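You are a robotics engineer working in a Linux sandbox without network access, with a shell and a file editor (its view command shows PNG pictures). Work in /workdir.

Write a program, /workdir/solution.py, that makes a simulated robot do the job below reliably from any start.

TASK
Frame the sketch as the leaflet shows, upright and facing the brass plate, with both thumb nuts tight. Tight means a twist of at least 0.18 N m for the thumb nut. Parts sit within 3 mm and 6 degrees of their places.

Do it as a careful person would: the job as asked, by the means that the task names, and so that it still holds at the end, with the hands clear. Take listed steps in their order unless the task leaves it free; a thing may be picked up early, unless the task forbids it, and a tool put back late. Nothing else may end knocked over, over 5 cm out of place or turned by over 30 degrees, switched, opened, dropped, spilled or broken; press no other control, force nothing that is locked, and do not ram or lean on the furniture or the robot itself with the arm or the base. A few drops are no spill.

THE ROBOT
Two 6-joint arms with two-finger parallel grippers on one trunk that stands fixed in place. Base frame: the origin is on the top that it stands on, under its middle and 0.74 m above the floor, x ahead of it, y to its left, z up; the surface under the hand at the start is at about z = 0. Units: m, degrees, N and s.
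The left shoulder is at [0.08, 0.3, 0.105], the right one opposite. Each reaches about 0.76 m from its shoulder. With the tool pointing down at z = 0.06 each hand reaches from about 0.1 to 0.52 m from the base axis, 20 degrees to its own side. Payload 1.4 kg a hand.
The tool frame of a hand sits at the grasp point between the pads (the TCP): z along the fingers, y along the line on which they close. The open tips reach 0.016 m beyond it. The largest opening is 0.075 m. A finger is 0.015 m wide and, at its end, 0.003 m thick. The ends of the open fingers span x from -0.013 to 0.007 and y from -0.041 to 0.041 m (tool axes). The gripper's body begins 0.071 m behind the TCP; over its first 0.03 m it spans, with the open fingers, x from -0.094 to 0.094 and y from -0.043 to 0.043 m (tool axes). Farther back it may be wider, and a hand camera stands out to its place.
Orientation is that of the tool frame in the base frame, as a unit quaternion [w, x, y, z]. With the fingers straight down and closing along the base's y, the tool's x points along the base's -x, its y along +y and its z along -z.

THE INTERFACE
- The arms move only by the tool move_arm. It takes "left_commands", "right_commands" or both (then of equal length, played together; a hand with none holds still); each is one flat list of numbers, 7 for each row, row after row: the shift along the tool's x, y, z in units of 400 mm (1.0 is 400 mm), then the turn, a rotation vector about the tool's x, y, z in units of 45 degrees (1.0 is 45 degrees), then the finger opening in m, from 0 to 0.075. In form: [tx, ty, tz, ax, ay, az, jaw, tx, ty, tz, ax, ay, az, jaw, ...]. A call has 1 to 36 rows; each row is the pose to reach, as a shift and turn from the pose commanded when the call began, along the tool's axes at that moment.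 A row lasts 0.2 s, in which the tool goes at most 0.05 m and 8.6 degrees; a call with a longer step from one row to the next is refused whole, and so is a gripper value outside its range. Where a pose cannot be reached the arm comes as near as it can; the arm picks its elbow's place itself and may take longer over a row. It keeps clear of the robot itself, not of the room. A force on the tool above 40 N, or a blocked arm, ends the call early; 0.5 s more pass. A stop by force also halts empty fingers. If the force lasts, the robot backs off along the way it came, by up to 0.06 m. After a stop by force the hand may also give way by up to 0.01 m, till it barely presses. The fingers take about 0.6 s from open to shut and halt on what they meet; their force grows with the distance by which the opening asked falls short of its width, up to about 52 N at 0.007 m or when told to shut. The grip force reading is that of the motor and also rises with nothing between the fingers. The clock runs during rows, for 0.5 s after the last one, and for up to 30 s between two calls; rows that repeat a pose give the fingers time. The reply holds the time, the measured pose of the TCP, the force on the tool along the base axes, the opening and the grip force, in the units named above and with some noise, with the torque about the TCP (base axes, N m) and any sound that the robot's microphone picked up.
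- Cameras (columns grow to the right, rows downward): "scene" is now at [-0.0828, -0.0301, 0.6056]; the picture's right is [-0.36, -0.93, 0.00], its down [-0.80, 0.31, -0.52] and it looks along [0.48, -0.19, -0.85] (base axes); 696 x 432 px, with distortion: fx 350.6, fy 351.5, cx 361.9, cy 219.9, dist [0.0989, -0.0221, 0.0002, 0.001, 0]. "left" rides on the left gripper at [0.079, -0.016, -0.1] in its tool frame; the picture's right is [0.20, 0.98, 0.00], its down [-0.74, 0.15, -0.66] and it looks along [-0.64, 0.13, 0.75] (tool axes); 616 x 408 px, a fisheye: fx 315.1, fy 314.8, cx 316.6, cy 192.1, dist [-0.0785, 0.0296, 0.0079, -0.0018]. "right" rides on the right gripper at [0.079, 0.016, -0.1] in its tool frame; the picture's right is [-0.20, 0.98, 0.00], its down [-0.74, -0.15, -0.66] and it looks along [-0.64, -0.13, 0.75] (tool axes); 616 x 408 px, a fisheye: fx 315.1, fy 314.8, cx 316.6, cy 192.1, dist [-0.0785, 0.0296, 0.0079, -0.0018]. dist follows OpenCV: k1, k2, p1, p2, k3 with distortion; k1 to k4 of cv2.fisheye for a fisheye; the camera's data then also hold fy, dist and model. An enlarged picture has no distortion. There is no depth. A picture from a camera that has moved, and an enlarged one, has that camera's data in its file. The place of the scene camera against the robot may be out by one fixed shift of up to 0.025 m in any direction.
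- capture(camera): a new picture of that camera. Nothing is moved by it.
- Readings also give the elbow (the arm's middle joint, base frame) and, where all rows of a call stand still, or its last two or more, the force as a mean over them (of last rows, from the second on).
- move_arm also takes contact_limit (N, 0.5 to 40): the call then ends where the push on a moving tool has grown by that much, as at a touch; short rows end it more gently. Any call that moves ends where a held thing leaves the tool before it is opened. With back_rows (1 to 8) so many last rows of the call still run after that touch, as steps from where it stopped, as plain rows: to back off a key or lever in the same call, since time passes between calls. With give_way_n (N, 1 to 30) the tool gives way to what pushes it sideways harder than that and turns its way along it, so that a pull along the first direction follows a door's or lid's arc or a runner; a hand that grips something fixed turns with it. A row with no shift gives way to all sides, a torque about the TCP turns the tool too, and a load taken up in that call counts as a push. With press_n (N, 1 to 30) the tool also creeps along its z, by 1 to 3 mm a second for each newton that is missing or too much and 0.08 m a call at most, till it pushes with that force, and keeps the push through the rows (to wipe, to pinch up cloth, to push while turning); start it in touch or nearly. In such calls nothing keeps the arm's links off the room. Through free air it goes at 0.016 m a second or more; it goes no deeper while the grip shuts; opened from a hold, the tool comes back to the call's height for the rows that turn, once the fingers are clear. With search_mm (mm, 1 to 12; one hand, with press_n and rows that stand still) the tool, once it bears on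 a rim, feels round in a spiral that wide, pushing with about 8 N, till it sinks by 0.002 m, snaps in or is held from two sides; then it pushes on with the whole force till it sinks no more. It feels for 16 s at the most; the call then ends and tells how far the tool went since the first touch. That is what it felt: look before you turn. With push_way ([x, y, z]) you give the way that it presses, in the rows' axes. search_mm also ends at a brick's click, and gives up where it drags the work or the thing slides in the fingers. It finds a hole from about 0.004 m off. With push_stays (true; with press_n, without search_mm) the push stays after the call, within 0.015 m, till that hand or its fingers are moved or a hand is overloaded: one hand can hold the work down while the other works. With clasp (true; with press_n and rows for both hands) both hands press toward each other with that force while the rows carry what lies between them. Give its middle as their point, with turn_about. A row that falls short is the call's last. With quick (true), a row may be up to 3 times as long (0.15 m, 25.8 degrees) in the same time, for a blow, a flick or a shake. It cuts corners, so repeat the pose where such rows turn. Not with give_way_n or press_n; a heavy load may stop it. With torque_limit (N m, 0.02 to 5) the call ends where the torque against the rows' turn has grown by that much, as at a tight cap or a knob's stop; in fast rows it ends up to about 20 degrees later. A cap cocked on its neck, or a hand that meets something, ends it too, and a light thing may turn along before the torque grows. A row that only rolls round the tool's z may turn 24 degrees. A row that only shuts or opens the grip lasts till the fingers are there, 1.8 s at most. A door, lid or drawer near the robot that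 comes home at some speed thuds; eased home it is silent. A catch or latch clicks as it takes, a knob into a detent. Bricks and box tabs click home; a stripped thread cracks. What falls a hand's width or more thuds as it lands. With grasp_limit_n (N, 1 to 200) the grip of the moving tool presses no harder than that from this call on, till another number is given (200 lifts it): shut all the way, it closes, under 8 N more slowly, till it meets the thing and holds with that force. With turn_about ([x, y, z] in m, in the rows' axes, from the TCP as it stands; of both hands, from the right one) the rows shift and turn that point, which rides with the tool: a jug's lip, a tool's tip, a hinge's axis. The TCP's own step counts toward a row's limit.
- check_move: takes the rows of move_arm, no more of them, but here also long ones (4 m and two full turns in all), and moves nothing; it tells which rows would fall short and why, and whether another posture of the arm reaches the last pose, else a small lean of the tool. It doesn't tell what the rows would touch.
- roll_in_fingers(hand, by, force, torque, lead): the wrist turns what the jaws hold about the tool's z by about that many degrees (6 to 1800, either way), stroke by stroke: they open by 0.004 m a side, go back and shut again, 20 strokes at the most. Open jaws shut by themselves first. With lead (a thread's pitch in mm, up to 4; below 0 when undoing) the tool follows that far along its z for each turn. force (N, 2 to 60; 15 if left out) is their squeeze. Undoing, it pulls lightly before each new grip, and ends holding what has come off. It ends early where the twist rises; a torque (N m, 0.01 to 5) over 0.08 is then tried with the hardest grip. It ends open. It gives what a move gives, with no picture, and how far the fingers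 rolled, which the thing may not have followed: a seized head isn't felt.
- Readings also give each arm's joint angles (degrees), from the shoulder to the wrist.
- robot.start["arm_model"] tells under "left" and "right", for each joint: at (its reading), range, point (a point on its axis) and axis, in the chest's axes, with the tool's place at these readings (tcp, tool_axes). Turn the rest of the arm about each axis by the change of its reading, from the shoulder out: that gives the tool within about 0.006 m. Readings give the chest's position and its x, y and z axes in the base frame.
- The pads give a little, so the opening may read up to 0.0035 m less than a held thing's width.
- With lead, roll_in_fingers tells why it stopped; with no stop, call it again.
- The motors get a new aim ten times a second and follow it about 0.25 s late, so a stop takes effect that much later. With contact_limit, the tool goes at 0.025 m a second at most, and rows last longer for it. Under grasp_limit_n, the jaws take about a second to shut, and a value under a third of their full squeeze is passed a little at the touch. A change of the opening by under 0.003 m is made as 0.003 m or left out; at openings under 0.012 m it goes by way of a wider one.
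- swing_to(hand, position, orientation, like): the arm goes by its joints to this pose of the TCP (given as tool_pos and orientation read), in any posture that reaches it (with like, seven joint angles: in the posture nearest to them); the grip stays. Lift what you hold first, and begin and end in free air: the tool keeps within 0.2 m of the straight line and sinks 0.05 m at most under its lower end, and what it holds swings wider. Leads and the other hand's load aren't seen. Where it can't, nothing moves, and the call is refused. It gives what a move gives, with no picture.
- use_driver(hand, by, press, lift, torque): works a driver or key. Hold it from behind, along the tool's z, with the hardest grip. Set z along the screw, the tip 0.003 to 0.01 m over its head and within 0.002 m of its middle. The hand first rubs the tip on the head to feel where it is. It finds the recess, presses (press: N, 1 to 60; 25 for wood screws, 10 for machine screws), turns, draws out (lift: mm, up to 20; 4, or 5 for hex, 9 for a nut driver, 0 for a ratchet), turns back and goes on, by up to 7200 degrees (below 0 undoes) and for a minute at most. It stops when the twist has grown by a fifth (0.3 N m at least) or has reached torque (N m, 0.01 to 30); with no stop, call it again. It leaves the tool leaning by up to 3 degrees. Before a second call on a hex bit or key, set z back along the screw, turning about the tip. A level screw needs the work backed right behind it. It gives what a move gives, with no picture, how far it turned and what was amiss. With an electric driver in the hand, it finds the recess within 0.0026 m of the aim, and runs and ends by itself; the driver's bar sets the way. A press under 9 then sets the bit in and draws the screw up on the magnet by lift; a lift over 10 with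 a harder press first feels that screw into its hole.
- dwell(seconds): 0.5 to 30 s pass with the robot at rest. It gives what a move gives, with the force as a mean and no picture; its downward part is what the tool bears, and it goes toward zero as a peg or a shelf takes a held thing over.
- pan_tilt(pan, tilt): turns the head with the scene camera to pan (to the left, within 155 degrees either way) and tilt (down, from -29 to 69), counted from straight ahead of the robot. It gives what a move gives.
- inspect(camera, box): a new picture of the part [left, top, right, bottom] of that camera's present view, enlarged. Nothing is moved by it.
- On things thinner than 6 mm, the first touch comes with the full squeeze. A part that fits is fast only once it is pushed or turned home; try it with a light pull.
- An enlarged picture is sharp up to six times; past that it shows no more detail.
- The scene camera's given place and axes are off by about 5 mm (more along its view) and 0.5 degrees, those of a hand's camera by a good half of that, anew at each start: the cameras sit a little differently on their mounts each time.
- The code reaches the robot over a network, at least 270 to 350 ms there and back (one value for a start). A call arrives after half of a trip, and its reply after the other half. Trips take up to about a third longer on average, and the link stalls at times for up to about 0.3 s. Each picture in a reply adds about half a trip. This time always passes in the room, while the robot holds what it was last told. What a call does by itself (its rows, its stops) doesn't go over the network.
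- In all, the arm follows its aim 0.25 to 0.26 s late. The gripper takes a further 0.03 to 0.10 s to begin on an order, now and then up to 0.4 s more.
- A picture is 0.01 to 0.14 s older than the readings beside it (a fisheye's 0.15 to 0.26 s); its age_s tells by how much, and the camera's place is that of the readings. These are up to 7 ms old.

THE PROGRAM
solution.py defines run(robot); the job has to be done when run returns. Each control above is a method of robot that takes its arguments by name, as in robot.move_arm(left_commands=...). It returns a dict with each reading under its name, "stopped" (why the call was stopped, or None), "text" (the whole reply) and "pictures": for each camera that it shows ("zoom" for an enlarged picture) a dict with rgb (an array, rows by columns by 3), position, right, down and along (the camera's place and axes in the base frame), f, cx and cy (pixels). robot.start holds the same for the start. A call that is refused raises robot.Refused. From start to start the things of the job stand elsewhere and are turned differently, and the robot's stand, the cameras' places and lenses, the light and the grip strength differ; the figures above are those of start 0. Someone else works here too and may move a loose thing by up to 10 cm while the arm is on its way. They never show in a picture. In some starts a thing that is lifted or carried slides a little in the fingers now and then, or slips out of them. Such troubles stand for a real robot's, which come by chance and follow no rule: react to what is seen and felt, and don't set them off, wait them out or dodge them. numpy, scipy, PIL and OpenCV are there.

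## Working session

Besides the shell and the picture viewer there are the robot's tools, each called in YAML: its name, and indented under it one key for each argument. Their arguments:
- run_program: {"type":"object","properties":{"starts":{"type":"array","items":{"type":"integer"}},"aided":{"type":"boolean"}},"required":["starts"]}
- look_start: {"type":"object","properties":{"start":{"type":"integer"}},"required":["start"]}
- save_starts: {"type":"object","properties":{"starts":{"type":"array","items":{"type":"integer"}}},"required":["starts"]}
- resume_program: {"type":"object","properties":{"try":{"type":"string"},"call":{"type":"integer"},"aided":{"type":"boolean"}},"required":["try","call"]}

Start 0 reads:
time_s: 0.0
left_tool_pos: [0.3972, 0.2944, 0.1163]
left_orientation: [-0.007, -0.003, 1.0, -0.006]
left_contact_force: [0.7, 0.5, 0.2]
left_torque: [0.0, 0.0, 0.05]
left_width: 0.0751
left_grasp_force: 0.1
left_joint angles: [0.5, 25.3, 0.0, 75.7, 79.8, 89.3, 0.8]
left_elbow: [0.1929, 0.299, 0.3442]
right_tool_pos: [0.397, -0.2952, 0.123]
right_orientation: [-0.009, 0.003, 1.0, 0.005]
right_contact_force: [-0.5, 0.6, 0.8]
right_torque: [0.02, 0.04, 0.0]
right_width: 0.0751
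right_grasp_force: 0.1
right_joint angles: [0.4, 25.7, 0.0, 73.7, 81.8, 89.4, 0.8]
right_elbow: [0.1939, -0.2988, 0.343]
chest position: [0.0, 0.0001, 0.105]
chest axes: [[1.0, 0.0, 0.0], [0.0, 1.0, 0.0], [0.0, 0.0, 1.0]]
head pan, tilt: [-21.3, 58.7]
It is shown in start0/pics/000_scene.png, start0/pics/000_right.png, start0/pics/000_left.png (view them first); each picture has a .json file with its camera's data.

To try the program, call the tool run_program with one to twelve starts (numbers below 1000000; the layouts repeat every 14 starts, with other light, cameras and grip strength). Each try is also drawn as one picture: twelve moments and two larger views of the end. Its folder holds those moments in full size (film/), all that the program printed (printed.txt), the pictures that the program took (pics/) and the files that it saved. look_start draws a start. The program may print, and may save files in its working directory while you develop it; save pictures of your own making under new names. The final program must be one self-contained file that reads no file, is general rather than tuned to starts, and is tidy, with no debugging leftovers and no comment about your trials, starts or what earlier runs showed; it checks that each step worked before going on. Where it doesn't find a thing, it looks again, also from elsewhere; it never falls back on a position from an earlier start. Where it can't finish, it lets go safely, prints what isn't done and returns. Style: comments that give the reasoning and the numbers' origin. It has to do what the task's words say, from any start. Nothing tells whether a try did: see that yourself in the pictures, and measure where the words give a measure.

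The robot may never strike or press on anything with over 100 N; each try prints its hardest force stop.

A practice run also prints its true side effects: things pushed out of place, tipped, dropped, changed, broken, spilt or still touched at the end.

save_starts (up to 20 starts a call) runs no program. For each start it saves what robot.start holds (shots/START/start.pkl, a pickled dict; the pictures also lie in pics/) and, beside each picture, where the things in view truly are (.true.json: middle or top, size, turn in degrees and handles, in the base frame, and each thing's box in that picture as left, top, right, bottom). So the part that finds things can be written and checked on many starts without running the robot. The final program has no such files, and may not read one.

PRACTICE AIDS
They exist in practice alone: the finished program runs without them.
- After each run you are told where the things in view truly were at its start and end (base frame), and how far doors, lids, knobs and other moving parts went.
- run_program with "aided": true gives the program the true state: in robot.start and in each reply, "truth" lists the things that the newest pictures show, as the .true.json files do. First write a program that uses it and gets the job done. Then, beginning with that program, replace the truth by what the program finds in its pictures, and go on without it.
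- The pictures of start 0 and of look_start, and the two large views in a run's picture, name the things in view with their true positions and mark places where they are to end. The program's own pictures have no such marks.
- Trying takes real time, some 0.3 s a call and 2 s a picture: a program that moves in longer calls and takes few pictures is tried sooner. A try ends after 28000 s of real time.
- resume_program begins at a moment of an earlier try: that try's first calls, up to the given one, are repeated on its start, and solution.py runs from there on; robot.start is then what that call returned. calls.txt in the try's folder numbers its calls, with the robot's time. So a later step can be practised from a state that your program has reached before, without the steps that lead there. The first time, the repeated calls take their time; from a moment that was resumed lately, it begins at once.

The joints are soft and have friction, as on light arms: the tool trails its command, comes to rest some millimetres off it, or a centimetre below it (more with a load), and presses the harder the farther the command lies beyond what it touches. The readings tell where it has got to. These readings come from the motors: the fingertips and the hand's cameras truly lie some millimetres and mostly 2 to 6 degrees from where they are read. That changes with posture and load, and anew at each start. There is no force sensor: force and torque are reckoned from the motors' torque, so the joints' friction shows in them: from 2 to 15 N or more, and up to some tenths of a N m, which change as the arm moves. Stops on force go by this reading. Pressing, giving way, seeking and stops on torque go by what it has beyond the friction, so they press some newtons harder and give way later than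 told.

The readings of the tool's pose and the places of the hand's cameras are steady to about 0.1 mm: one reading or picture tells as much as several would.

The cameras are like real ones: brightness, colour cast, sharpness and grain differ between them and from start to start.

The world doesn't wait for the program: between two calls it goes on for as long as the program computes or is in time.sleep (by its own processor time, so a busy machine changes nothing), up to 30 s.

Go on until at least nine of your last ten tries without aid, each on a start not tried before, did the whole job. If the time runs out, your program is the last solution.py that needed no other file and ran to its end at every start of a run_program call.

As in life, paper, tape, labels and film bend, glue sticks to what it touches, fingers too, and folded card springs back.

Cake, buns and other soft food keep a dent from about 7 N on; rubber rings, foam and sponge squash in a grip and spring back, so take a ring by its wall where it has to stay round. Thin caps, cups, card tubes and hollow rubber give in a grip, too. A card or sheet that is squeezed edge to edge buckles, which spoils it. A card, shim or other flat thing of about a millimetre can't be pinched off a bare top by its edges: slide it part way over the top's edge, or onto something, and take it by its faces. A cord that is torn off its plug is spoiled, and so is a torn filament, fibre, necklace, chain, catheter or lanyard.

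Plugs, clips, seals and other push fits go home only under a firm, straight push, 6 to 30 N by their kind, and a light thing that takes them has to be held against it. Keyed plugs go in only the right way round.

```bash
cd /workdir; ls -laR . | head -50; nproc; free -g; python3 -c "import cv2, scipy, numpy; print(cv2.__version__, scipy.__version__, numpy.__version__)"
```

```text
.:
total 16
drwxr-xr-x  4 agent agent 4096 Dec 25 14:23 .
drwxr-xr-x 22 root  root  4096 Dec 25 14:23 ..
drwxr-xr-x  2 agent agent 4096 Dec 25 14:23 pics
drwxr-xr-x  3 agent agent 4096 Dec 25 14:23 start0

./pics:
total 8
drwxr-xr-x 2 agent agent 4096 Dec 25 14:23 .
drwxr-xr-x 4 agent agent 4096 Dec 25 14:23 ..

./start0:
total 12
drwxr-xr-x 3 agent agent 4096 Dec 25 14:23 .
drwxr-xr-x 4 agent agent 4096 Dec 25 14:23 ..
drwxr-xr-x 2 agent agent 4096 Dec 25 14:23 pics

./start0/pics:
total 1152
drwxr-xr-x 2 agent agent   4096 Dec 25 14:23 .
drwxr-xr-x 3 agent agent   4096 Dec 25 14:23 ..
-rw-r--r-- 1 agent agent    273 Jan  1  1970 000_left.json
-rw-r--r-- 1 agent agent 308284 Jan  1  1970 000_left.png
-rw-r--r-- 1 agent agent    274 Jan  1  1970 000_right.json
-rw-r--r-- 1 agent agent 346565 Jan  1  1970 000_right.png
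-rw-r--r-- 1 agent agent    278 Jan  1  1970 000_scene.json
-rw-r--r-- 1 agent agent 496653 Jan  1  1970 000_scene.png
2
               total        used        free      shared  buff/cache   available
Mem:               3           0           3           0           0           3
Swap:              0           0           0
4.12.0 1.16.1 2.3.5
```

View /workdir/start0/pics/000_scene.png

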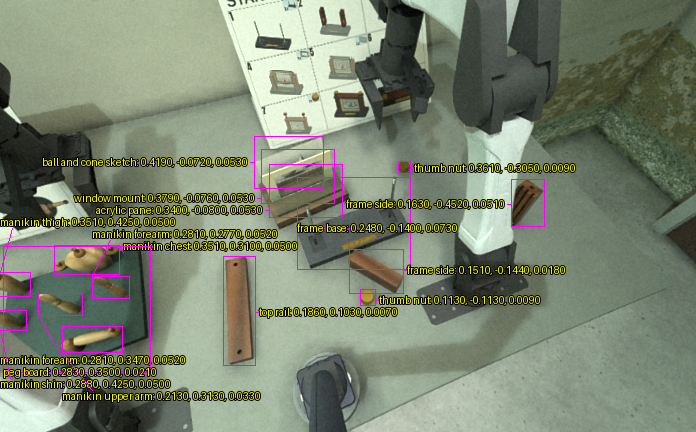

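View /workdir/start0/pics/000_right.png

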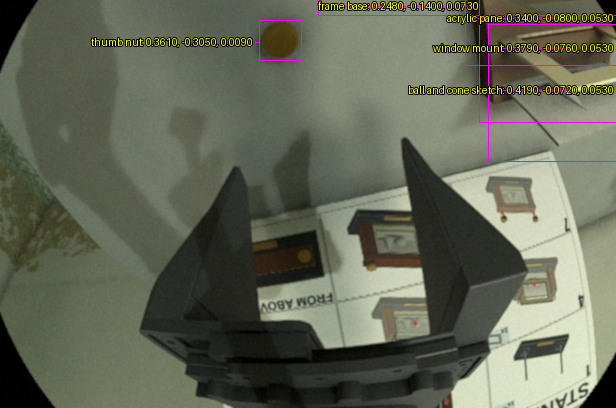

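View /workdir/start0/pics/000_left.png

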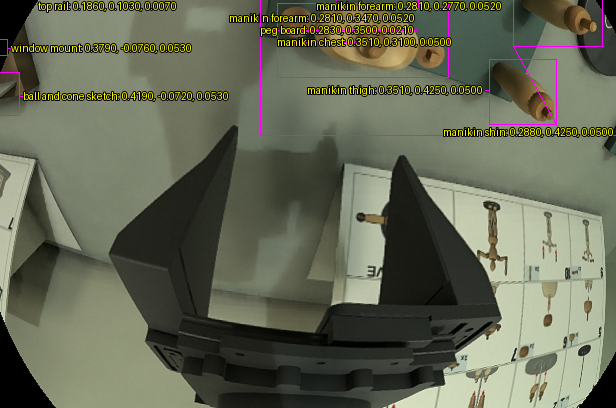

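save_starts:
  starts: [0,1,2,3,4,5,6,7,8,9,10,11,12,13]

```text
shots/0: start.pkl, pics/000_scene.true.json, pics/000_right.true.json, pics/000_left.true.json
shots/1: start.pkl, pics/000_scene.true.json, pics/000_right.true.json, pics/000_left.true.json
shots/2: start.pkl, pics/000_scene.true.json, pics/000_right.true.json, pics/000_left.true.json
shots/3: start.pkl, pics/000_scene.true.json, pics/000_right.true.json, pics/000_left.true.json
shots/4: start.pkl, pics/000_scene.true.json, pics/000_right.true.json, pics/000_left.true.json
shots/5: start.pkl, pics/000_scene.true.json, pics/000_right.true.json, pics/000_left.true.json
shots/6: start.pkl, pics/000_scene.true.json, pics/000_right.true.json, pics/000_left.true.json
shots/7: start.pkl, pics/000_scene.true.json, pics/000_right.true.json, pics/000_left.true.json
shots/8: start.pkl, pics/000_scene.true.json, pics/000_right.true.json, pics/000_left.true.json
shots/9: start.pkl, pics/000_scene.true.json, pics/000_right.true.json, pics/000_left.true.json
shots/10: start.pkl, pics/000_scene.true.json, pics/000_right.true.json, pics/000_left.true.json
shots/11: start.pkl, pics/000_scene.true.json, pics/000_right.true.json, pics/000_left.true.json
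shots/12: start.pkl, pics/000_scene.true.json, pics/000_right.true.json, pics/000_left.true.json
shots/13: start.pkl, pics/000_scene.true.json, pics/000_right.true.json, pics/000_left.true.json
```

```bash
cd /workdir; cat start0/pics/*.json; ls -R shots | head -40
```

```text
{"position": [0.3205, 0.2783, 0.2186], "right": [-0.2101, 0.9776, -0.01], "down": [0.7462, 0.1669, 0.6444], "along": [0.6316, 0.128, -0.7647], "f": 315.1, "cx": 316.6, "cy": 192.1, "fy": 314.8, "dist": [-0.0785, 0.0296, 0.0079, -0.0018], "model": "fisheye", "age_s": 0.194}{"position": [0.3203, -0.2794, 0.2254], "right": [0.2071, 0.9783, 0.005], "down": [0.7507, -0.1622, 0.6405], "along": [0.6274, -0.129, -0.7679], "f": 315.1, "cx": 316.6, "cy": 192.1, "fy": 314.8, "dist": [-0.0785, 0.0296, 0.0079, -0.0018], "model": "fisheye", "age_s": 0.21}{"position": [-0.0828, -0.0301, 0.6056], "right": [-0.3634, -0.9316, 0.0], "down": [-0.7962, 0.3106, -0.5192], "along": [0.4837, -0.1887, -0.8547], "f": 350.6, "cx": 361.9, "cy": 219.9, "fy": 351.5, "dist": [0.0989, -0.0221, 0.0002, 0.001, 0], "model": "radial", "age_s": 0.033}shots:
0
1
10
11
12
13
2
3
4
5
6
7
8
9

shots/0:
pics
start.pkl

shots/0/pics:
000_left.json
000_left.png
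000_left.true.json
000_right.json
000_right.png
000_right.true.json
000_scene.json
000_scene.png
000_scene.true.json

shots/1:
pics
start.pkl

shots/1/pics:
000_left.json
000_left.png
000_left.true.json
000_right.json
```

```bash
cd /workdir; python3 -c "
import pickle, json
s=pickle.load(open('shots/0/start.pkl','rb'))
for k,v in s.items():
    if k=='pictures':
        for c,p in v.items(): print(c,{a:(b if a!='rgb' else b.shape) for a,b in p.items()})
    else: print(k,v)
"; cat shots/0/pics/000_scene.true.json
```

```text
stopped None
text time_s: 0.0
left_tool_pos: [0.3972, 0.2944, 0.1163]
left_orientation: [-0.007, -0.003, 1.0, -0.006]
left_contact_force: [0.7, 0.5, 0.2]
left_torque: [0.0, 0.0, 0.05]
left_width: 0.0751
left_grasp_force: 0.1
left_joint angles: [0.5, 25.3, 0.0, 75.7, 79.8, 89.3, 0.8]
left_elbow: [0.1929, 0.299, 0.3442]
right_tool_pos: [0.397, -0.2952, 0.123]
right_orientation: [-0.009, 0.003, 1.0, 0.005]
right_contact_force: [-0.5, 0.6, 0.8]
right_torque: [0.02, 0.04, 0.0]
right_width: 0.0751
right_grasp_force: 0.1
right_joint angles: [0.4, 25.7, 0.0, 73.7, 81.8, 89.4, 0.8]
right_elbow: [0.1939, -0.2988, 0.343]
chest position: [0.0, 0.0001, 0.105]
chest axes: [[1.0, 0.0, 0.0], [0.0, 1.0, 0.0], [0.0, 0.0, 1.0]]
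head pan, tilt: [-21.3, 58.7]
time_s 0.0
left_tool_pos [0.3972, 0.2944, 0.1163]
left_orientation [-0.007, -0.003, 1.0, -0.006]
left_contact_force [0.7, 0.5, 0.2]
left_torque [0.0, 0.0, 0.05]
left_width 0.0751
left_grasp_force 0.1
left_joint angles [0.5, 25.3, 0.0, 75.7, 79.8, 89.3, 0.8]
left_elbow [0.1929, 0.299, 0.3442]
right_tool_pos [0.397, -0.2952, 0.123]
right_orientation [-0.009, 0.003, 1.0, 0.005]
right_contact_force [-0.5, 0.6, 0.8]
right_torque [0.02, 0.04, 0.0]
right_width 0.0751
right_grasp_force 0.1
right_joint angles [0.4, 25.7, 0.0, 73.7, 81.8, 89.4, 0.8]
right_elbow [0.1939, -0.2988, 0.343]
chest position [0.0, 0.0001, 0.105]
chest axes [[1.0, 0.0, 0.0], [0.0, 1.0, 0.0], [0.0, 0.0, 1.0]]
head pan, tilt [-21.3, 58.7]
scene {'position': array([-0.0828, -0.0301,  0.6056]), 'right': array([-0.3634, -0.9316,  0.    ]), 'down': array([-0.7962,  0.3106, -0.5192]), 'along': array([ 0.4837, -0.1887, -0.8547]), 'f': 350.6, 'cx': 361.9, 'cy': 219.9, 'fy': 351.5, 'dist': array([ 0.0989, -0.0221,  0.0002,  0.001 ,  0.    ]), 'model': 'radial', 'age_s': 0.033, 'rgb': (432, 696, 3)}
right {'position': array([ 0.3203, -0.2794,  0.2254]), 'right': array([0.2071, 0.9783, 0.005 ]), 'down': array([ 0.7507, -0.1622,  0.6405]), 'along': array([ 0.6274, -0.129 , -0.7679]), 'f': 315.1, 'cx': 316.6, 'cy': 192.1, 'fy': 314.8, 'dist': array([-0.0785,  0.0296,  0.0079, -0.0018]), 'model': 'fisheye', 'age_s': 0.21, 'rgb': (408, 616, 3)}
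left {'position': array([0.3205, 0.2783, 0.2186]), 'right': array([-0.2101,  0.9776, -0.01  ]), 'down': array([0.7462, 0.1669, 0.6444]), 'along': array([ 0.6316,  0.128 , -0.7647]), 'f': 315.1, 'cx': 316.6, 'cy': 192.1, 'fy': 314.8, 'dist': array([-0.0785,  0.0296,  0.0079, -0.0018]), 'model': 'fisheye', 'age_s': 0.194, 'rgb': (408, 616, 3)}
arm_model {'left': {'at': [0.5, 25.25, 0.0, 75.7, 79.83, 89.3, 0.84], 'range': [[-148.0, 173.0], [-88.0, 118.0], [0.0, 0.0], [2.0, 175.0], [-88.0, 88.0], [2.0, 178.0], [-118.0, 118.0]], 'point': [[0.06, 0.3, -0.0409], [0.08, 0.2998, 0.0], [0.08, 0.2998, 0.0], [0.1926, 0.2988, 0.2388], [0.4445, 0.2966, 0.2512], [0.483, 0.2963, 0.1766], [0.443, 0.2963, 0.1419]], 'axis': [[0.0, 0.0, -1.0], [0.0087, 1.0, 0.0], [0.0, 0.0, 0.0], [0.0087, 1.0, 0.0], [0.0087, 1.0, 0.0], [0.9999, -0.0087, -0.0137], [0.0138, 0.012, 0.9998]], 'slides': [False, False, False, False, False, False, False], 'tcp': [0.3973, 0.2944, 0.0115], 'tool_axes': [[-0.9999, -0.006, 0.0138], [-0.0061, 0.9999, -0.0119], [-0.0138, -0.012, -0.9998]]}, 'right': {'at': [0.45, 25.67, 0.0, 73.67, 81.77, 89.41, 0.75], 'range': [[-148.0, 173.0], [-88.0, 118.0], [0.0, 0.0], [2.0, 175.0], [-88.0, 88.0], [2.0, 178.0], [-118.0, 118.0]], 'point': [[0.06, -0.3, -0.0409], [0.08, -0.2998, 0.0], [0.08, -0.2998, 0.0], [0.1944, -0.2989, 0.238], [0.4459, -0.297, 0.2574], [0.4839, -0.2967, 0.1826], [0.4437, -0.2966, 0.1481]], 'axis': [[0.0, 0.0, 1.0], [-0.0078, 1.0, 0.0], [0.0, 0.0, 0.0], [-0.0078, 1.0, 0.0], [-0.0078, 1.0, 0.0], [-0.9998, -0.0078, 0.0195], [-0.0196, 0.0102, -0.9998]], 'slides': [False, False, False, False, False, False, False], 'tcp': [0.3972, -0.2951, 0.018], 'tool_axes': [[-0.9998, 0.0054, 0.0197], [0.0056, 0.9999, 0.0101], [-0.0196, 0.0102, -0.9998]]}}
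{"time_s": 0.0, "things": [{"name": "frame base", "centre": [0.248, -0.14, 0.073], "size": [0.21, 0.08, 0.145], "yaw": -89.0, "tilt": 0, "foot_top_z": [0.0, 0.145], "box": [297, 177, 410, 269]}, {"name": "frame side", "centre": [0.163, -0.452, 0.051], "size": [0.024, 0.036, 0.102], "yaw": -73.0, "tilt": 0, "foot_top_z": [0.0, 0.102], "box": [511, 179, 544, 226]}, {"name": "frame side", "centre": [0.151, -0.144, 0.018], "size": [0.024, 0.036, 0.102], "yaw": 126.0, "tilt": 90, "foot_top_z": [0.0, 0.036], "box": [349, 249, 403, 293]}, {"name": "ball and cone sketch", "centre": [0.419, -0.072, 0.053], "size": [0.14, 0.003, 0.096], "yaw": -84.0, "tilt": 3, "foot_top_z": [0.005, 0.101], "box": [254, 136, 323, 188]}, {"name": "window mount", "centre": [0.379, -0.076, 0.053], "size": [0.14, 0.003, 0.096], "yaw": -84.0, "tilt": 3, "foot_top_z": [0.005, 0.101], "box": [261, 149, 334, 203]}, {"name": "acrylic pane", "centre": [0.34, -0.08, 0.053], "size": [0.14, 0.003, 0.096], "yaw": -84.0, "tilt": 3, "foot_top_z": [0.005, 0.101], "box": [269, 164, 342, 217]}, {"name": "top rail", "centre": [0.186, 0.103, 0.007], "size": [0.184, 0.036, 0.014], "yaw": -9.0, "tilt": 0, "foot_top_z": [0.0, 0.014], "box": [223, 256, 255, 365]}, {"name": "thumb nut", "centre": [0.113, -0.113, 0.009], "size": [0.026, 0.026, 0.018], "yaw": -145.0, "tilt": 0, "foot_top_z": [0.0, 0.018], "box": [360, 289, 375, 305]}, {"name": "thumb nut", "centre": [0.361, -0.305, 0.009], "size": [0.026, 0.026, 0.018], "yaw": 15.0, "tilt": 0, "foot_top_z": [0.0, 0.018], "box": [398, 161, 410, 173]}, {"name": "manikin chest", "centre": [0.351, 0.31, 0.05], "size": [0.094, 0.034, 0.071], "yaw": -90.0, "tilt": 0, "foot_top_z": [0.014, 0.085], "box": [54, 245, 119, 274]}, {"name": "manikin forearm", "centre": [0.281, 0.277, 0.052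], "size": [0.015, 0.015, 0.076], "yaw": -90.0, "tilt": 0, "foot_top_z": [0.014, 0.09], "box": [92, 276, 129, 298]}, {"name": "manikin forearm", "centre": [0.281, 0.347, 0.052], "size": [0.015, 0.015, 0.076], "yaw": -90.0, "tilt": 0, "foot_top_z": [0.014, 0.09], "box": [38, 293, 82, 315]}, {"name": "manikin thigh", "centre": [0.351, 0.425, 0.05], "size": [0.024, 0.024, 0.071], "yaw": -90.0, "tilt": 0, "foot_top_z": [0.014, 0.085], "box": [-5, 272, 30, 296]}, {"name": "peg board", "centre": [0.283, 0.35, 0.021], "size": [0.2, 0.18, 0.042], "yaw": -90.0, "tilt": 0, "foot_top_z": [0.0, 0.042], "box": [3, 246, 150, 372]}, {"name": "manikin shin", "centre": [0.288, 0.425, 0.05], "size": [0.02, 0.02, 0.071], "yaw": -90.0, "tilt": 0, "foot_top_z": [0.014, 0.085], "box": [-6, 310, 26, 330]}, {"name": "manikin upper arm", "centre": [0.213, 0.313, 0.033], "size": [0.072, 0.018, 0.027], "yaw": -90.0, "tilt": 4, "foot_top_z": [0.018, 0.049], "box": [62, 326, 122, 352]}]}
```

```bash
cd /workdir; python3 -c "
import cv2, numpy as np
ims=[cv2.imread(f'shots/{i}/pics/000_scene.png') for i in range(14)]
for k in range(0,14,4):
    g=ims[k:k+4]
    while len(g)<4: g.append(np.zeros_like(ims[0]))
    cv2.imwrite(f'/tmp/m{k}.png',np.vstack([np.hstack(g[:2]),np.hstack(g[2:])]))
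"
```

```text
(no output)
```

View /tmp/m0.png

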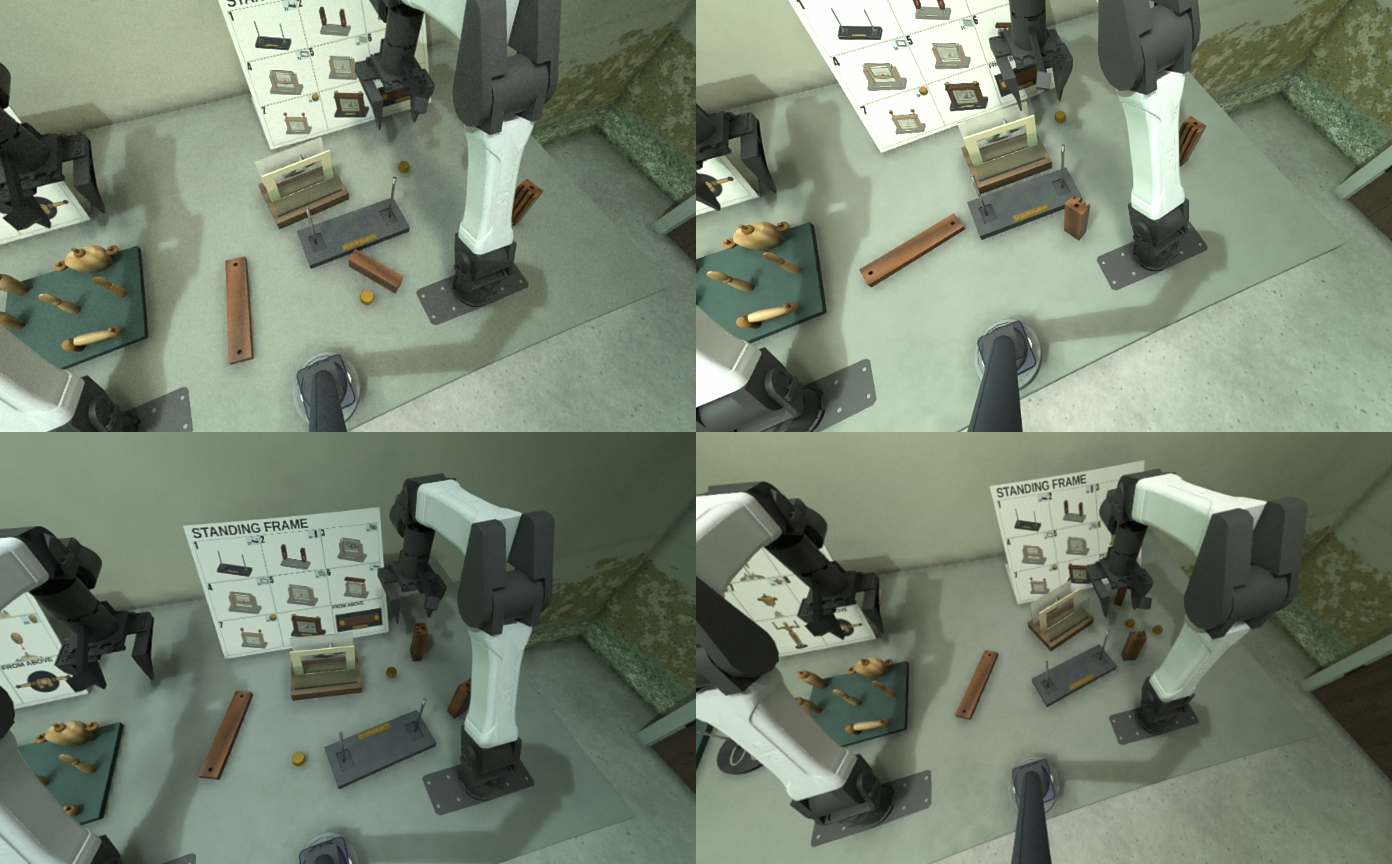

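View /tmp/m4.png

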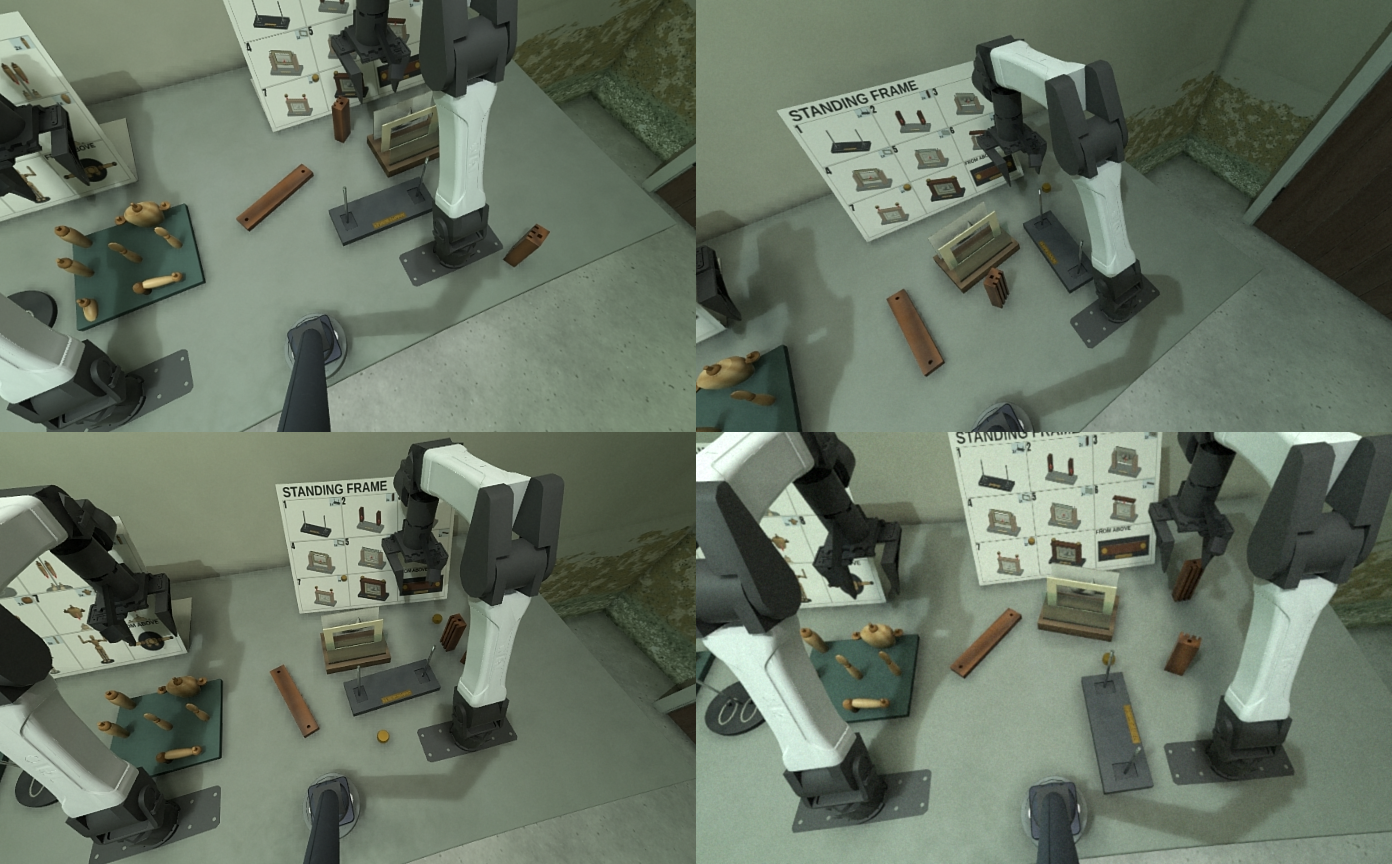

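View /tmp/m8.png

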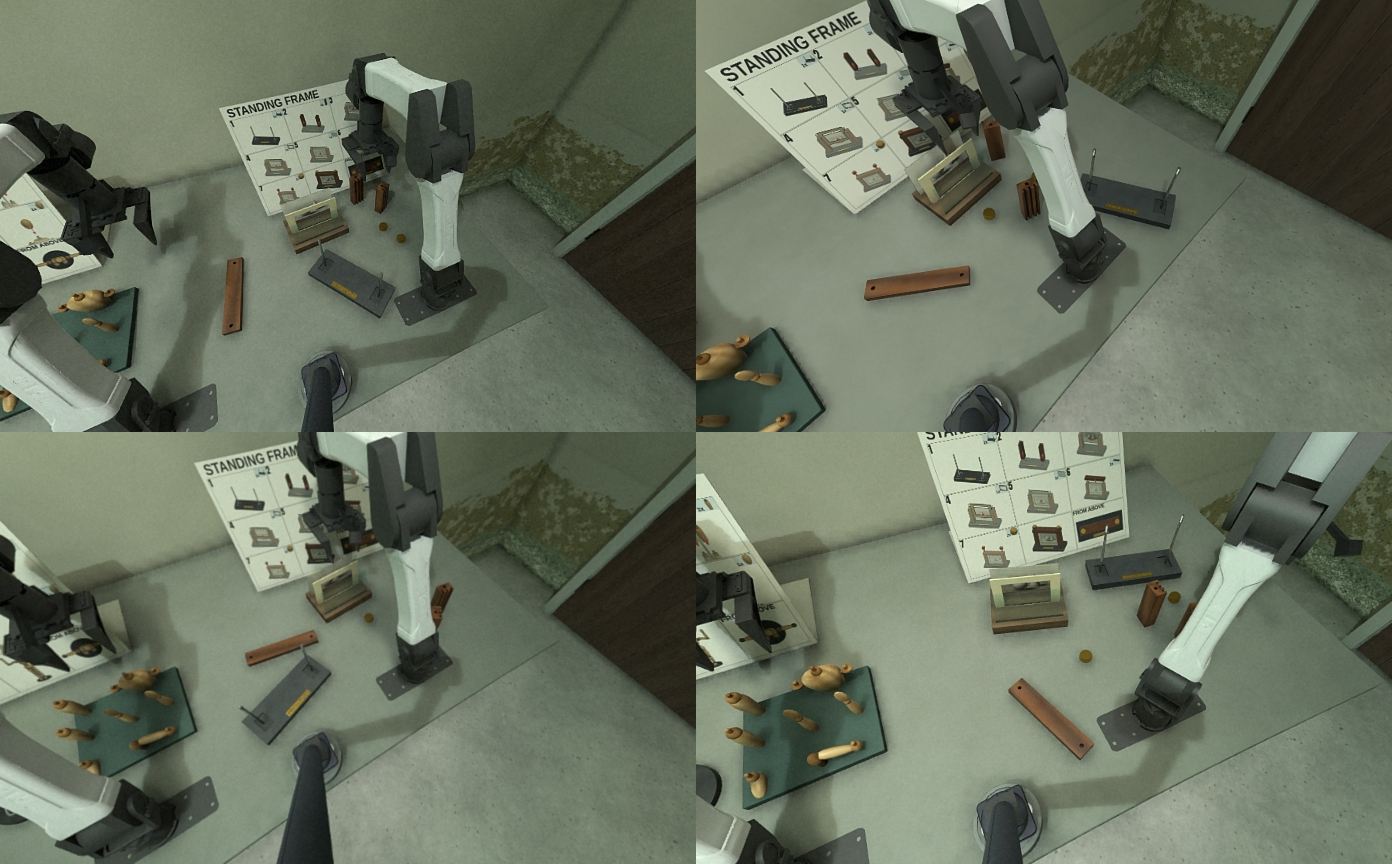

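View /tmp/m12.png

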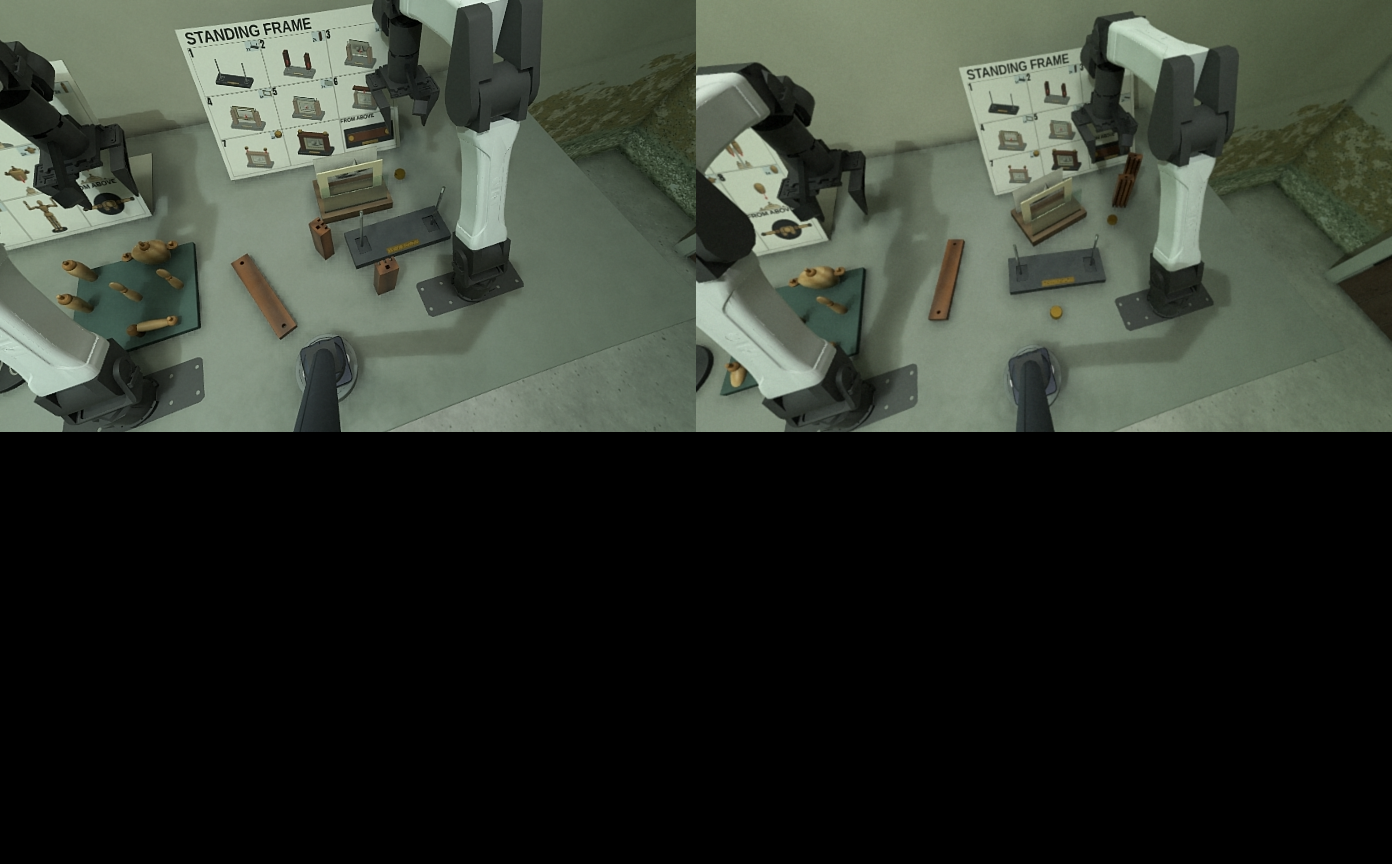

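```bash
cd /workdir; python3 -c "
import pickle, json
for i in range(14):
    s=pickle.load(open(f'shots/{i}/start.pkl','rb'))
    print('---',i,s['head pan, tilt'],s['pictures']['scene']['position'],s['pictures']['scene']['f'],s['right_tool_pos'],s['left_tool_pos'], s['chest position'])
    seen=set()
    for c in ['scene','right','left']:
        for t in json.load(open(f'shots/{i}/pics/000_{c}.true.json'))['things']:
            k=(t['name'],tuple(t['centre']))
            if k in seen or 'manikin' in t['name']: continue
            seen.add(k)
            print('  ',t['name'],t['centre'],t['size'],t['yaw'],t['tilt'],{a:b for a,b in t.items() if a not in ('name','centre','size','yaw','tilt','box','foot_top_z')})
"
```

```text
--- 0 [-21.3, 58.7] [-0.0828 -0.0301  0.6056] 350.6 [0.397, -0.2952, 0.123] [0.3972, 0.2944, 0.1163] [0.0, 0.0001, 0.105]
   frame base [0.248, -0.14, 0.073] [0.21, 0.08, 0.145] -89.0 0 {}
   frame side [0.163, -0.452, 0.051] [0.024, 0.036, 0.102] -73.0 0 {}
   frame side [0.151, -0.144, 0.018] [0.024, 0.036, 0.102] 126.0 90 {}
   ball and cone sketch [0.419, -0.072, 0.053] [0.14, 0.003, 0.096] -84.0 3 {}
   window mount [0.379, -0.076, 0.053] [0.14, 0.003, 0.096] -84.0 3 {}
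   acrylic pane [0.34, -0.08, 0.053] [0.14, 0.003, 0.096] -84.0 3 {}
   top rail [0.186, 0.103, 0.007] [0.184, 0.036, 0.014] -9.0 0 {}
   thumb nut [0.113, -0.113, 0.009] [0.026, 0.026, 0.018] -145.0 0 {}
   thumb nut [0.361, -0.305, 0.009] [0.026, 0.026, 0.018] 15.0 0 {}
   peg board [0.283, 0.35, 0.021] [0.2, 0.18, 0.042] -90.0 0 {}
--- 1 [-24.1, 62.1] [-0.0892 -0.0316  0.6009] 351.3 [0.3878, -0.2194, 0.123] [0.3972, 0.2945, 0.1022] [-0.0001, 0.0001, 0.105]
   frame base [0.252, -0.126, 0.073] [0.21, 0.08, 0.145] -91.0 0 {}
   frame side [0.225, -0.462, 0.051] [0.024, 0.036, 0.102] -70.0 0 {}
   frame side [0.159, -0.19, 0.051] [0.024, 0.036, 0.102] 119.0 0 {}
   ball and cone sketch [0.41, -0.13, 0.053] [0.14, 0.003, 0.096] -90.0 3 {}
   window mount [0.37, -0.13, 0.053] [0.14, 0.003, 0.096] -90.0 3 {}
   acrylic pane [0.33, -0.13, 0.053] [0.14, 0.003, 0.096] -90.0 3 {}
   top rail [0.246, 0.094, 0.007] [0.184, 0.036, 0.014] 103.0 0 {}
   thumb nut [0.428, -0.281, 0.009] [0.026, 0.026, 0.018] -163.0 0 {}
   thumb nut [0.285, -0.401, 0.009] [0.026, 0.026, 0.018] -113.0 0 {}
   sheet rack [0.368, -0.13, 0.012] [0.16, 0.11, 0.024] -90.0 0 {}
   peg board [0.283, 0.35, 0.021] [0.2, 0.18, 0.042] -90.0 0 {}
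--- 2 [-16.7, 51.4] [-0.0705 -0.027   0.617 ] 308.3 [0.3983, -0.2948, 0.1219] [0.3973, 0.2949, 0.1143] [-0.0, 0.0001, 0.1049]
   frame base [0.167, -0.143, 0.073] [0.21, 0.08, 0.145] 97.0 0 {}
   frame side [0.201, -0.331, 0.051] [0.024, 0.036, 0.102] 18.0 0 {}
   frame side [0.37, -0.305, 0.051] [0.024, 0.036, 0.102] -101.0 0 {}
   ball and cone sketch [0.412, -0.08, 0.053] [0.14, 0.003, 0.096] -99.0 3 {}
   window mount [0.372, -0.074, 0.053] [0.14, 0.003, 0.096] -99.0 3 {}
   acrylic pane [0.333, -0.068, 0.053] [0.14, 0.003, 0.096] -99.0 3 {}
   top rail [0.291, 0.148, 0.007] [0.184, 0.036, 0.014] -23.0 0 {}
   thumb nut [0.332, -0.226, 0.009] [0.026, 0.026, 0.018] 137.0 0 {}
   thumb nut [0.19, 0.019, 0.009] [0.026, 0.026, 0.018] 31.0 0 {}
   peg board [0.283, 0.45, 0.021] [0.2, 0.18, 0.042] -90.0 0 {}
   sheet rack [0.37, -0.074, 0.012] [0.16, 0.11, 0.024] -99.0 0 {}
--- 3 [-15.4, 58.1] [-0.0792 -0.0222  0.6066] 257.8 [0.3068, -0.2955, 0.1251] [0.3972, 0.2944, 0.1265] [-0.0, 0.0002, 0.1051]
   frame base [0.219, -0.157, 0.073] [0.21, 0.08, 0.145] -75.0 0 {}
   frame side [0.429, -0.372, 0.051] [0.024, 0.036, 0.102] 50.0 0 {}
   frame side [0.234, -0.317, 0.051] [0.024, 0.036, 0.102] 170.0 0 {}
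   ball and cone sketch [0.427, -0.152, 0.053] [0.14, 0.003, 0.096] -67.0 3 {}
   window mount [0.39, -0.168, 0.053] [0.14, 0.003, 0.096] -67.0 3 {}
   acrylic pane [0.354, -0.183, 0.053] [0.14, 0.003, 0.096] -67.0 3 {}
   top rail [0.264, 0.085, 0.007] [0.184, 0.036, 0.014] -29.0 0 {}
   thumb nut [0.289, -0.428, 0.009] [0.026, 0.026, 0.018] -125.0 0 {}
   thumb nut [0.333, -0.363, 0.009] [0.026, 0.026, 0.018] -154.0 0 {}
   peg board [0.283, 0.35, 0.021] [0.2, 0.18, 0.042] -90.0 0 {}
   sheet rack [0.388, -0.169, 0.012] [0.16, 0.11, 0.024] -67.0 0 {}
--- 4 [-24.1, 62.4] [-0.0896 -0.0315  0.6006] 331.7 [0.3976, -0.2942, 0.124] [0.3974, 0.2945, 0.127] [0.0, 0.0001, 0.105]
   frame base [0.195, -0.215, 0.073] [0.21, 0.08, 0.145] -91.0 0 {}
   frame side [0.004, -0.403, 0.051] [0.024, 0.036, 0.102] -155.0 0 {}
   frame side [0.42, -0.218, 0.051] [0.024, 0.036, 0.102] -141.0 0 {}
   ball and cone sketch [0.368, -0.342, 0.053] [0.14, 0.003, 0.096] -89.0 3 {}
   window mount [0.328, -0.343, 0.053] [0.14, 0.003, 0.096] -89.0 3 {}
   acrylic pane [0.288, -0.343, 0.053] [0.14, 0.003, 0.096] -89.0 3 {}
   top rail [0.319, -0.024, 0.007] [0.184, 0.036, 0.014] -65.0 0 {}
   thumb nut [0.282, -0.489, 0.009] [0.026, 0.026, 0.018] 106.0 0 {}
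   sheet rack [0.325, -0.343, 0.012] [0.16, 0.11, 0.024] -89.0 0 {}
   peg board [0.283, 0.25, 0.021] [0.2, 0.18, 0.042] -90.0 0 {}
   framing leaflet [0.589, -0.28, 0.133] [0.42, 0.193, 0.265] -90.0 0 {}
--- 5 [-36.4, 52.9] [-0.0863 -0.0543  0.6145] 308.3 [0.3982, -0.2945, 0.1217] [0.3972, 0.294, 0.1142] [0.0001, 0.0001, 0.1051]
   frame base [0.241, -0.283, 0.073] [0.21, 0.08, 0.145] 177.0 0 {}
   frame side [0.33, -0.489, 0.051] [0.024, 0.036, 0.102] 134.0 0 {}
   frame side [0.216, -0.111, 0.051] [0.024, 0.036, 0.102] 35.0 0 {}
   ball and cone sketch [0.383, -0.116, 0.053] [0.14, 0.003, 0.096] -81.0 3 {}
   window mount [0.343, -0.122, 0.053] [0.14, 0.003, 0.096] -81.0 3 {}
   acrylic pane [0.304, -0.129, 0.053] [0.14, 0.003, 0.096] -81.0 3 {}
   top rail [0.26, 0.055, 0.007] [0.184, 0.036, 0.014] 3.0 0 {}
   thumb nut [0.421, -0.37, 0.009] [0.026, 0.026, 0.018] 178.0 0 {}
   peg board [0.283, 0.35, 0.021] [0.2, 0.18, 0.042] -90.0 0 {}
   sheet rack [0.341, -0.122, 0.012] [0.16, 0.11, 0.024] -81.0 0 {}
--- 6 [-14.6, 56.4] [-0.0764 -0.0218  0.6091] 283.1 [0.398, -0.2946, 0.1227] [0.3977, 0.2943, 0.1151] [-0.0002, 0.0001, 0.105]
   frame base [0.202, -0.179, 0.073] [0.21, 0.08, 0.145] -87.0 0 {}
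   frame side [0.219, -0.386, 0.051] [0.024, 0.036, 0.102] 120.0 0 {}
   frame side [0.282, -0.356, 0.051] [0.024, 0.036, 0.102] -87.0 0 {}
   ball and cone sketch [0.37, -0.124, 0.053] [0.14, 0.003, 0.096] -93.0 3 {}
   window mount [0.33, -0.122, 0.053] [0.14, 0.003, 0.096] -93.0 3 {}
   acrylic pane [0.29, -0.12, 0.053] [0.14, 0.003, 0.096] -93.0 3 {}
   top rail [0.231, 0.046, 0.007] [0.184, 0.036, 0.014] -162.0 0 {}
   thumb nut [0.363, -0.361, 0.009] [0.026, 0.026, 0.018] 43.0 0 {}
   thumb nut [0.096, -0.126, 0.009] [0.026, 0.026, 0.018] -74.0 0 {}
   framing leaflet [0.551, -0.222, 0.133] [0.42, 0.193, 0.265] -97.0 0 {}
   peg board [0.233, 0.3, 0.021] [0.2, 0.18, 0.042] -90.0 0 {}
--- 7 [-5.4, 57.6] [-0.0758 -0.008   0.6073] 352.6 [0.3979, -0.2945, 0.1273] [0.3982, 0.2941, 0.1235] [-0.0, 0.0, 0.1049]
   frame base [0.128, -0.119, 0.073] [0.21, 0.08, 0.145] 2.0 0 {}
   frame side [0.241, -0.263, 0.051] [0.024, 0.036, 0.102] 152.0 0 {}
   frame side [0.42, -0.328, 0.051] [0.024, 0.036, 0.102] 4.0 0 {}
   ball and cone sketch [0.434, -0.106, 0.053] [0.14, 0.003, 0.096] -108.0 3 {}
   window mount [0.396, -0.093, 0.053] [0.14, 0.003, 0.096] -108.0 3 {}
   acrylic pane [0.358, -0.081, 0.053] [0.14, 0.003, 0.096] -108.0 3 {}
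   top rail [0.342, 0.107, 0.007] [0.184, 0.036, 0.014] -41.0 0 {}
   thumb nut [0.27, -0.136, 0.009] [0.026, 0.026, 0.018] -8.0 0 {}
   peg board [0.283, 0.35, 0.021] [0.2, 0.18, 0.042] -90.0 0 {}
   sheet rack [0.394, -0.093, 0.012] [0.16, 0.11, 0.024] -108.0 0 {}
--- 8 [-23.1, 53.6] [-0.0768 -0.0355  0.6134] 252.3 [0.3974, -0.2951, 0.1254] [0.3983, 0.2946, 0.1238] [0.0, 0.0001, 0.1049]
   frame base [0.174, -0.122, 0.073] [0.21, 0.08, 0.145] -144.0 0 {}
   frame side [0.363, -0.299, 0.051] [0.024, 0.036, 0.102] 34.0 0 {}
   frame side [0.424, -0.243, 0.051] [0.024, 0.036, 0.102] 13.0 0 {}
   ball and cone sketch [0.411, -0.089, 0.053] [0.14, 0.003, 0.096] -87.0 3 {}
   window mount [0.371, -0.091, 0.053] [0.14, 0.003, 0.096] -87.0 3 {}
   acrylic pane [0.331, -0.094, 0.053] [0.14, 0.003, 0.096] -87.0 3 {}
   top rail [0.264, 0.147, 0.007] [0.184, 0.036, 0.014] -9.0 0 {}
   thumb nut [0.235, -0.301, 0.009] [0.026, 0.026, 0.018] -58.0 0 {}
   thumb nut [0.292, -0.272, 0.009] [0.026, 0.026, 0.018] 122.0 0 {}
   framing leaflet [0.575, -0.176, 0.133] [0.42, 0.193, 0.265] -87.0 0 {}
   peg board [0.283, 0.45, 0.021] [0.2, 0.18, 0.042] -90.0 0 {}
   sheet rack [0.369, -0.092, 0.012] [0.16, 0.11, 0.024] -87.0 0 {}
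--- 9 [-46.3, 58.0] [-0.102  -0.0607  0.6067] 338.2 [0.3976, -0.2945, 0.1226] [0.3978, 0.294, 0.1153] [-0.0002, 0.0001, 0.1052]
   frame base [0.098, -0.477, 0.073] [0.21, 0.08, 0.145] -154.0 0 {}
   frame side [0.227, -0.316, 0.051] [0.024, 0.036, 0.102] -16.0 0 {}
   frame side [0.405, -0.376, 0.051] [0.024, 0.036, 0.102] 152.0 0 {}
   ball and cone sketch [0.431, -0.246, 0.053] [0.14, 0.003, 0.096] -84.0 3 {}
   window mount [0.391, -0.25, 0.053] [0.14, 0.003, 0.096] -84.0 3 {}
   acrylic pane [0.352, -0.254, 0.053] [0.14, 0.003, 0.096] -84.0 3 {}
   top rail [0.263, -0.06, 0.007] [0.184, 0.036, 0.014] 52.0 0 {}
   thumb nut [0.285, -0.249, 0.009] [0.026, 0.026, 0.018] 156.0 0 {}
   thumb nut [0.284, -0.392, 0.009] [0.026, 0.026, 0.018] 85.0 0 {}
   sheet rack [0.389, -0.25, 0.012] [0.16, 0.11, 0.024] -84.0 0 {}
   peg board [0.283, 0.25, 0.021] [0.2, 0.18, 0.042] -90.0 0 {}
--- 10 [-30.9, 62.2] [-0.0935 -0.0398  0.6008] 259.6 [0.3976, -0.2944, 0.1237] [0.3977, 0.2946, 0.1162] [-0.0, -0.0001, 0.105]
   frame base [0.159, -0.002, 0.073] [0.21, 0.08, 0.145] -68.0 0 {}
   frame side [0.129, -0.394, 0.051] [0.024, 0.036, 0.102] 55.0 0 {}
   frame side [0.179, -0.459, 0.051] [0.024, 0.036, 0.102] -10.0 0 {}
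   ball and cone sketch [0.403, -0.247, 0.053] [0.14, 0.003, 0.096] -85.0 5 {}
   window mount [0.368, -0.25, 0.053] [0.14, 0.003, 0.096] -85.0 3 {}
   acrylic pane [0.328, -0.253, 0.053] [0.14, 0.003, 0.096] -85.0 3 {}
   top rail [0.292, -0.04, 0.007] [0.184, 0.036, 0.014] -98.0 0 {}
   thumb nut [0.255, -0.284, 0.009] [0.026, 0.026, 0.018] 93.0 0 {}
   thumb nut [0.278, -0.416, 0.009] [0.026, 0.026, 0.018] 83.0 0 {}
   sheet rack [0.366, -0.25, 0.012] [0.16, 0.11, 0.024] -85.0 0 {}
   peg board [0.283, 0.3, 0.021] [0.2, 0.18, 0.042] -90.0 0 {}
--- 11 [-25.1, 58.0] [-0.0839 -0.0356  0.6067] 348.8 [0.1916, -0.626, 0.1256] [0.3975, 0.2955, 0.1149] [0.0001, -0.0001, 0.1049]
   frame base [0.384, -0.453, 0.073] [0.21, 0.08, 0.145] -105.0 0 {}
   frame side [0.249, -0.407, 0.051] [0.024, 0.036, 0.102] 87.0 0 {}
   frame side [0.171, -0.445, 0.051] [0.024, 0.036, 0.102] 64.0 0 {}
   ball and cone sketch [0.415, -0.197, 0.053] [0.14, 0.003, 0.096] -107.0 5 {}
   window mount [0.382, -0.186, 0.053] [0.14, 0.003, 0.096] -107.0 3 {}
   acrylic pane [0.344, -0.175, 0.053] [0.14, 0.003, 0.096] -107.0 3 {}
   top rail [0.131, -0.124, 0.007] [0.184, 0.036, 0.014] 21.0 0 {}
   thumb nut [0.216, -0.243, 0.009] [0.026, 0.026, 0.018] 114.0 0 {}
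   thumb nut [0.27, -0.493, 0.009] [0.026, 0.026, 0.018] 30.0 0 {}
   peg board [0.283, 0.25, 0.021] [0.2, 0.18, 0.042] -90.0 0 {}
--- 12 [-18.0, 58.1] [-0.0802 -0.0258  0.6066] 329.1 [0.3977, -0.2942, 0.1225] [0.395, 0.2946, 0.1166] [0.0, 0.0001, 0.1049]
   frame base [0.201, -0.204, 0.073] [0.21, 0.08, 0.145] -89.0 0 {}
   frame side [0.221, -0.051, 0.051] [0.024, 0.036, 0.102] 113.0 0 {}
   frame side [0.108, -0.141, 0.051] [0.024, 0.036, 0.102] -176.0 0 {}
   ball and cone sketch [0.377, -0.148, 0.053] [0.14, 0.003, 0.096] -93.0 3 {}
   window mount [0.337, -0.147, 0.053] [0.14, 0.003, 0.096] -93.0 3 {}
   acrylic pane [0.297, -0.145, 0.053] [0.14, 0.003, 0.096] -93.0 3 {}
   top rail [0.168, 0.085, 0.007] [0.184, 0.036, 0.014] 21.0 0 {}
   thumb nut [0.356, -0.273, 0.009] [0.026, 0.026, 0.018] -49.0 0 {}
   thumb nut [0.26, -0.418, 0.009] [0.026, 0.026, 0.018] 142.0 0 {}
   sheet rack [0.335, -0.147, 0.012] [0.16, 0.11, 0.024] -93.0 0 {}
   peg board [0.233, 0.3, 0.021] [0.2, 0.18, 0.042] -90.0 0 {}
--- 13 [-17.6, 55.9] [-0.077  -0.0264  0.6098] 292.2 [0.3981, -0.2953, 0.1222] [0.3974, 0.294, 0.1144] [-0.0001, -0.0001, 0.105]
   frame base [0.19, -0.1, 0.073] [0.21, 0.08, 0.145] -99.0 0 {}
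   frame side [0.329, -0.316, 0.051] [0.024, 0.036, 0.102] -21.0 0 {}
   frame side [0.389, -0.367, 0.051] [0.024, 0.036, 0.102] -34.0 0 {}
   ball and cone sketch [0.384, -0.115, 0.053] [0.14, 0.003, 0.096] -73.0 3 {}
   window mount [0.346, -0.126, 0.053] [0.14, 0.003, 0.096] -73.0 3 {}
   acrylic pane [0.308, -0.138, 0.053] [0.14, 0.003, 0.096] -73.0 3 {}
   top rail [0.247, 0.132, 0.007] [0.184, 0.036, 0.014] 163.0 0 {}
   thumb nut [0.1, -0.073, 0.009] [0.026, 0.026, 0.018] 51.0 0 {}
   thumb nut [0.281, -0.276, 0.009] [0.026, 0.026, 0.018] 174.0 0 {}
   framing leaflet [0.552, -0.213, 0.133] [0.42, 0.193, 0.265] -88.0 0 {}
   sheet rack [0.344, -0.127, 0.012] [0.16, 0.11, 0.024] -73.0 0 {}
   peg board [0.233, 0.4, 0.021] [0.2, 0.18, 0.042] -90.0 0 {}
```

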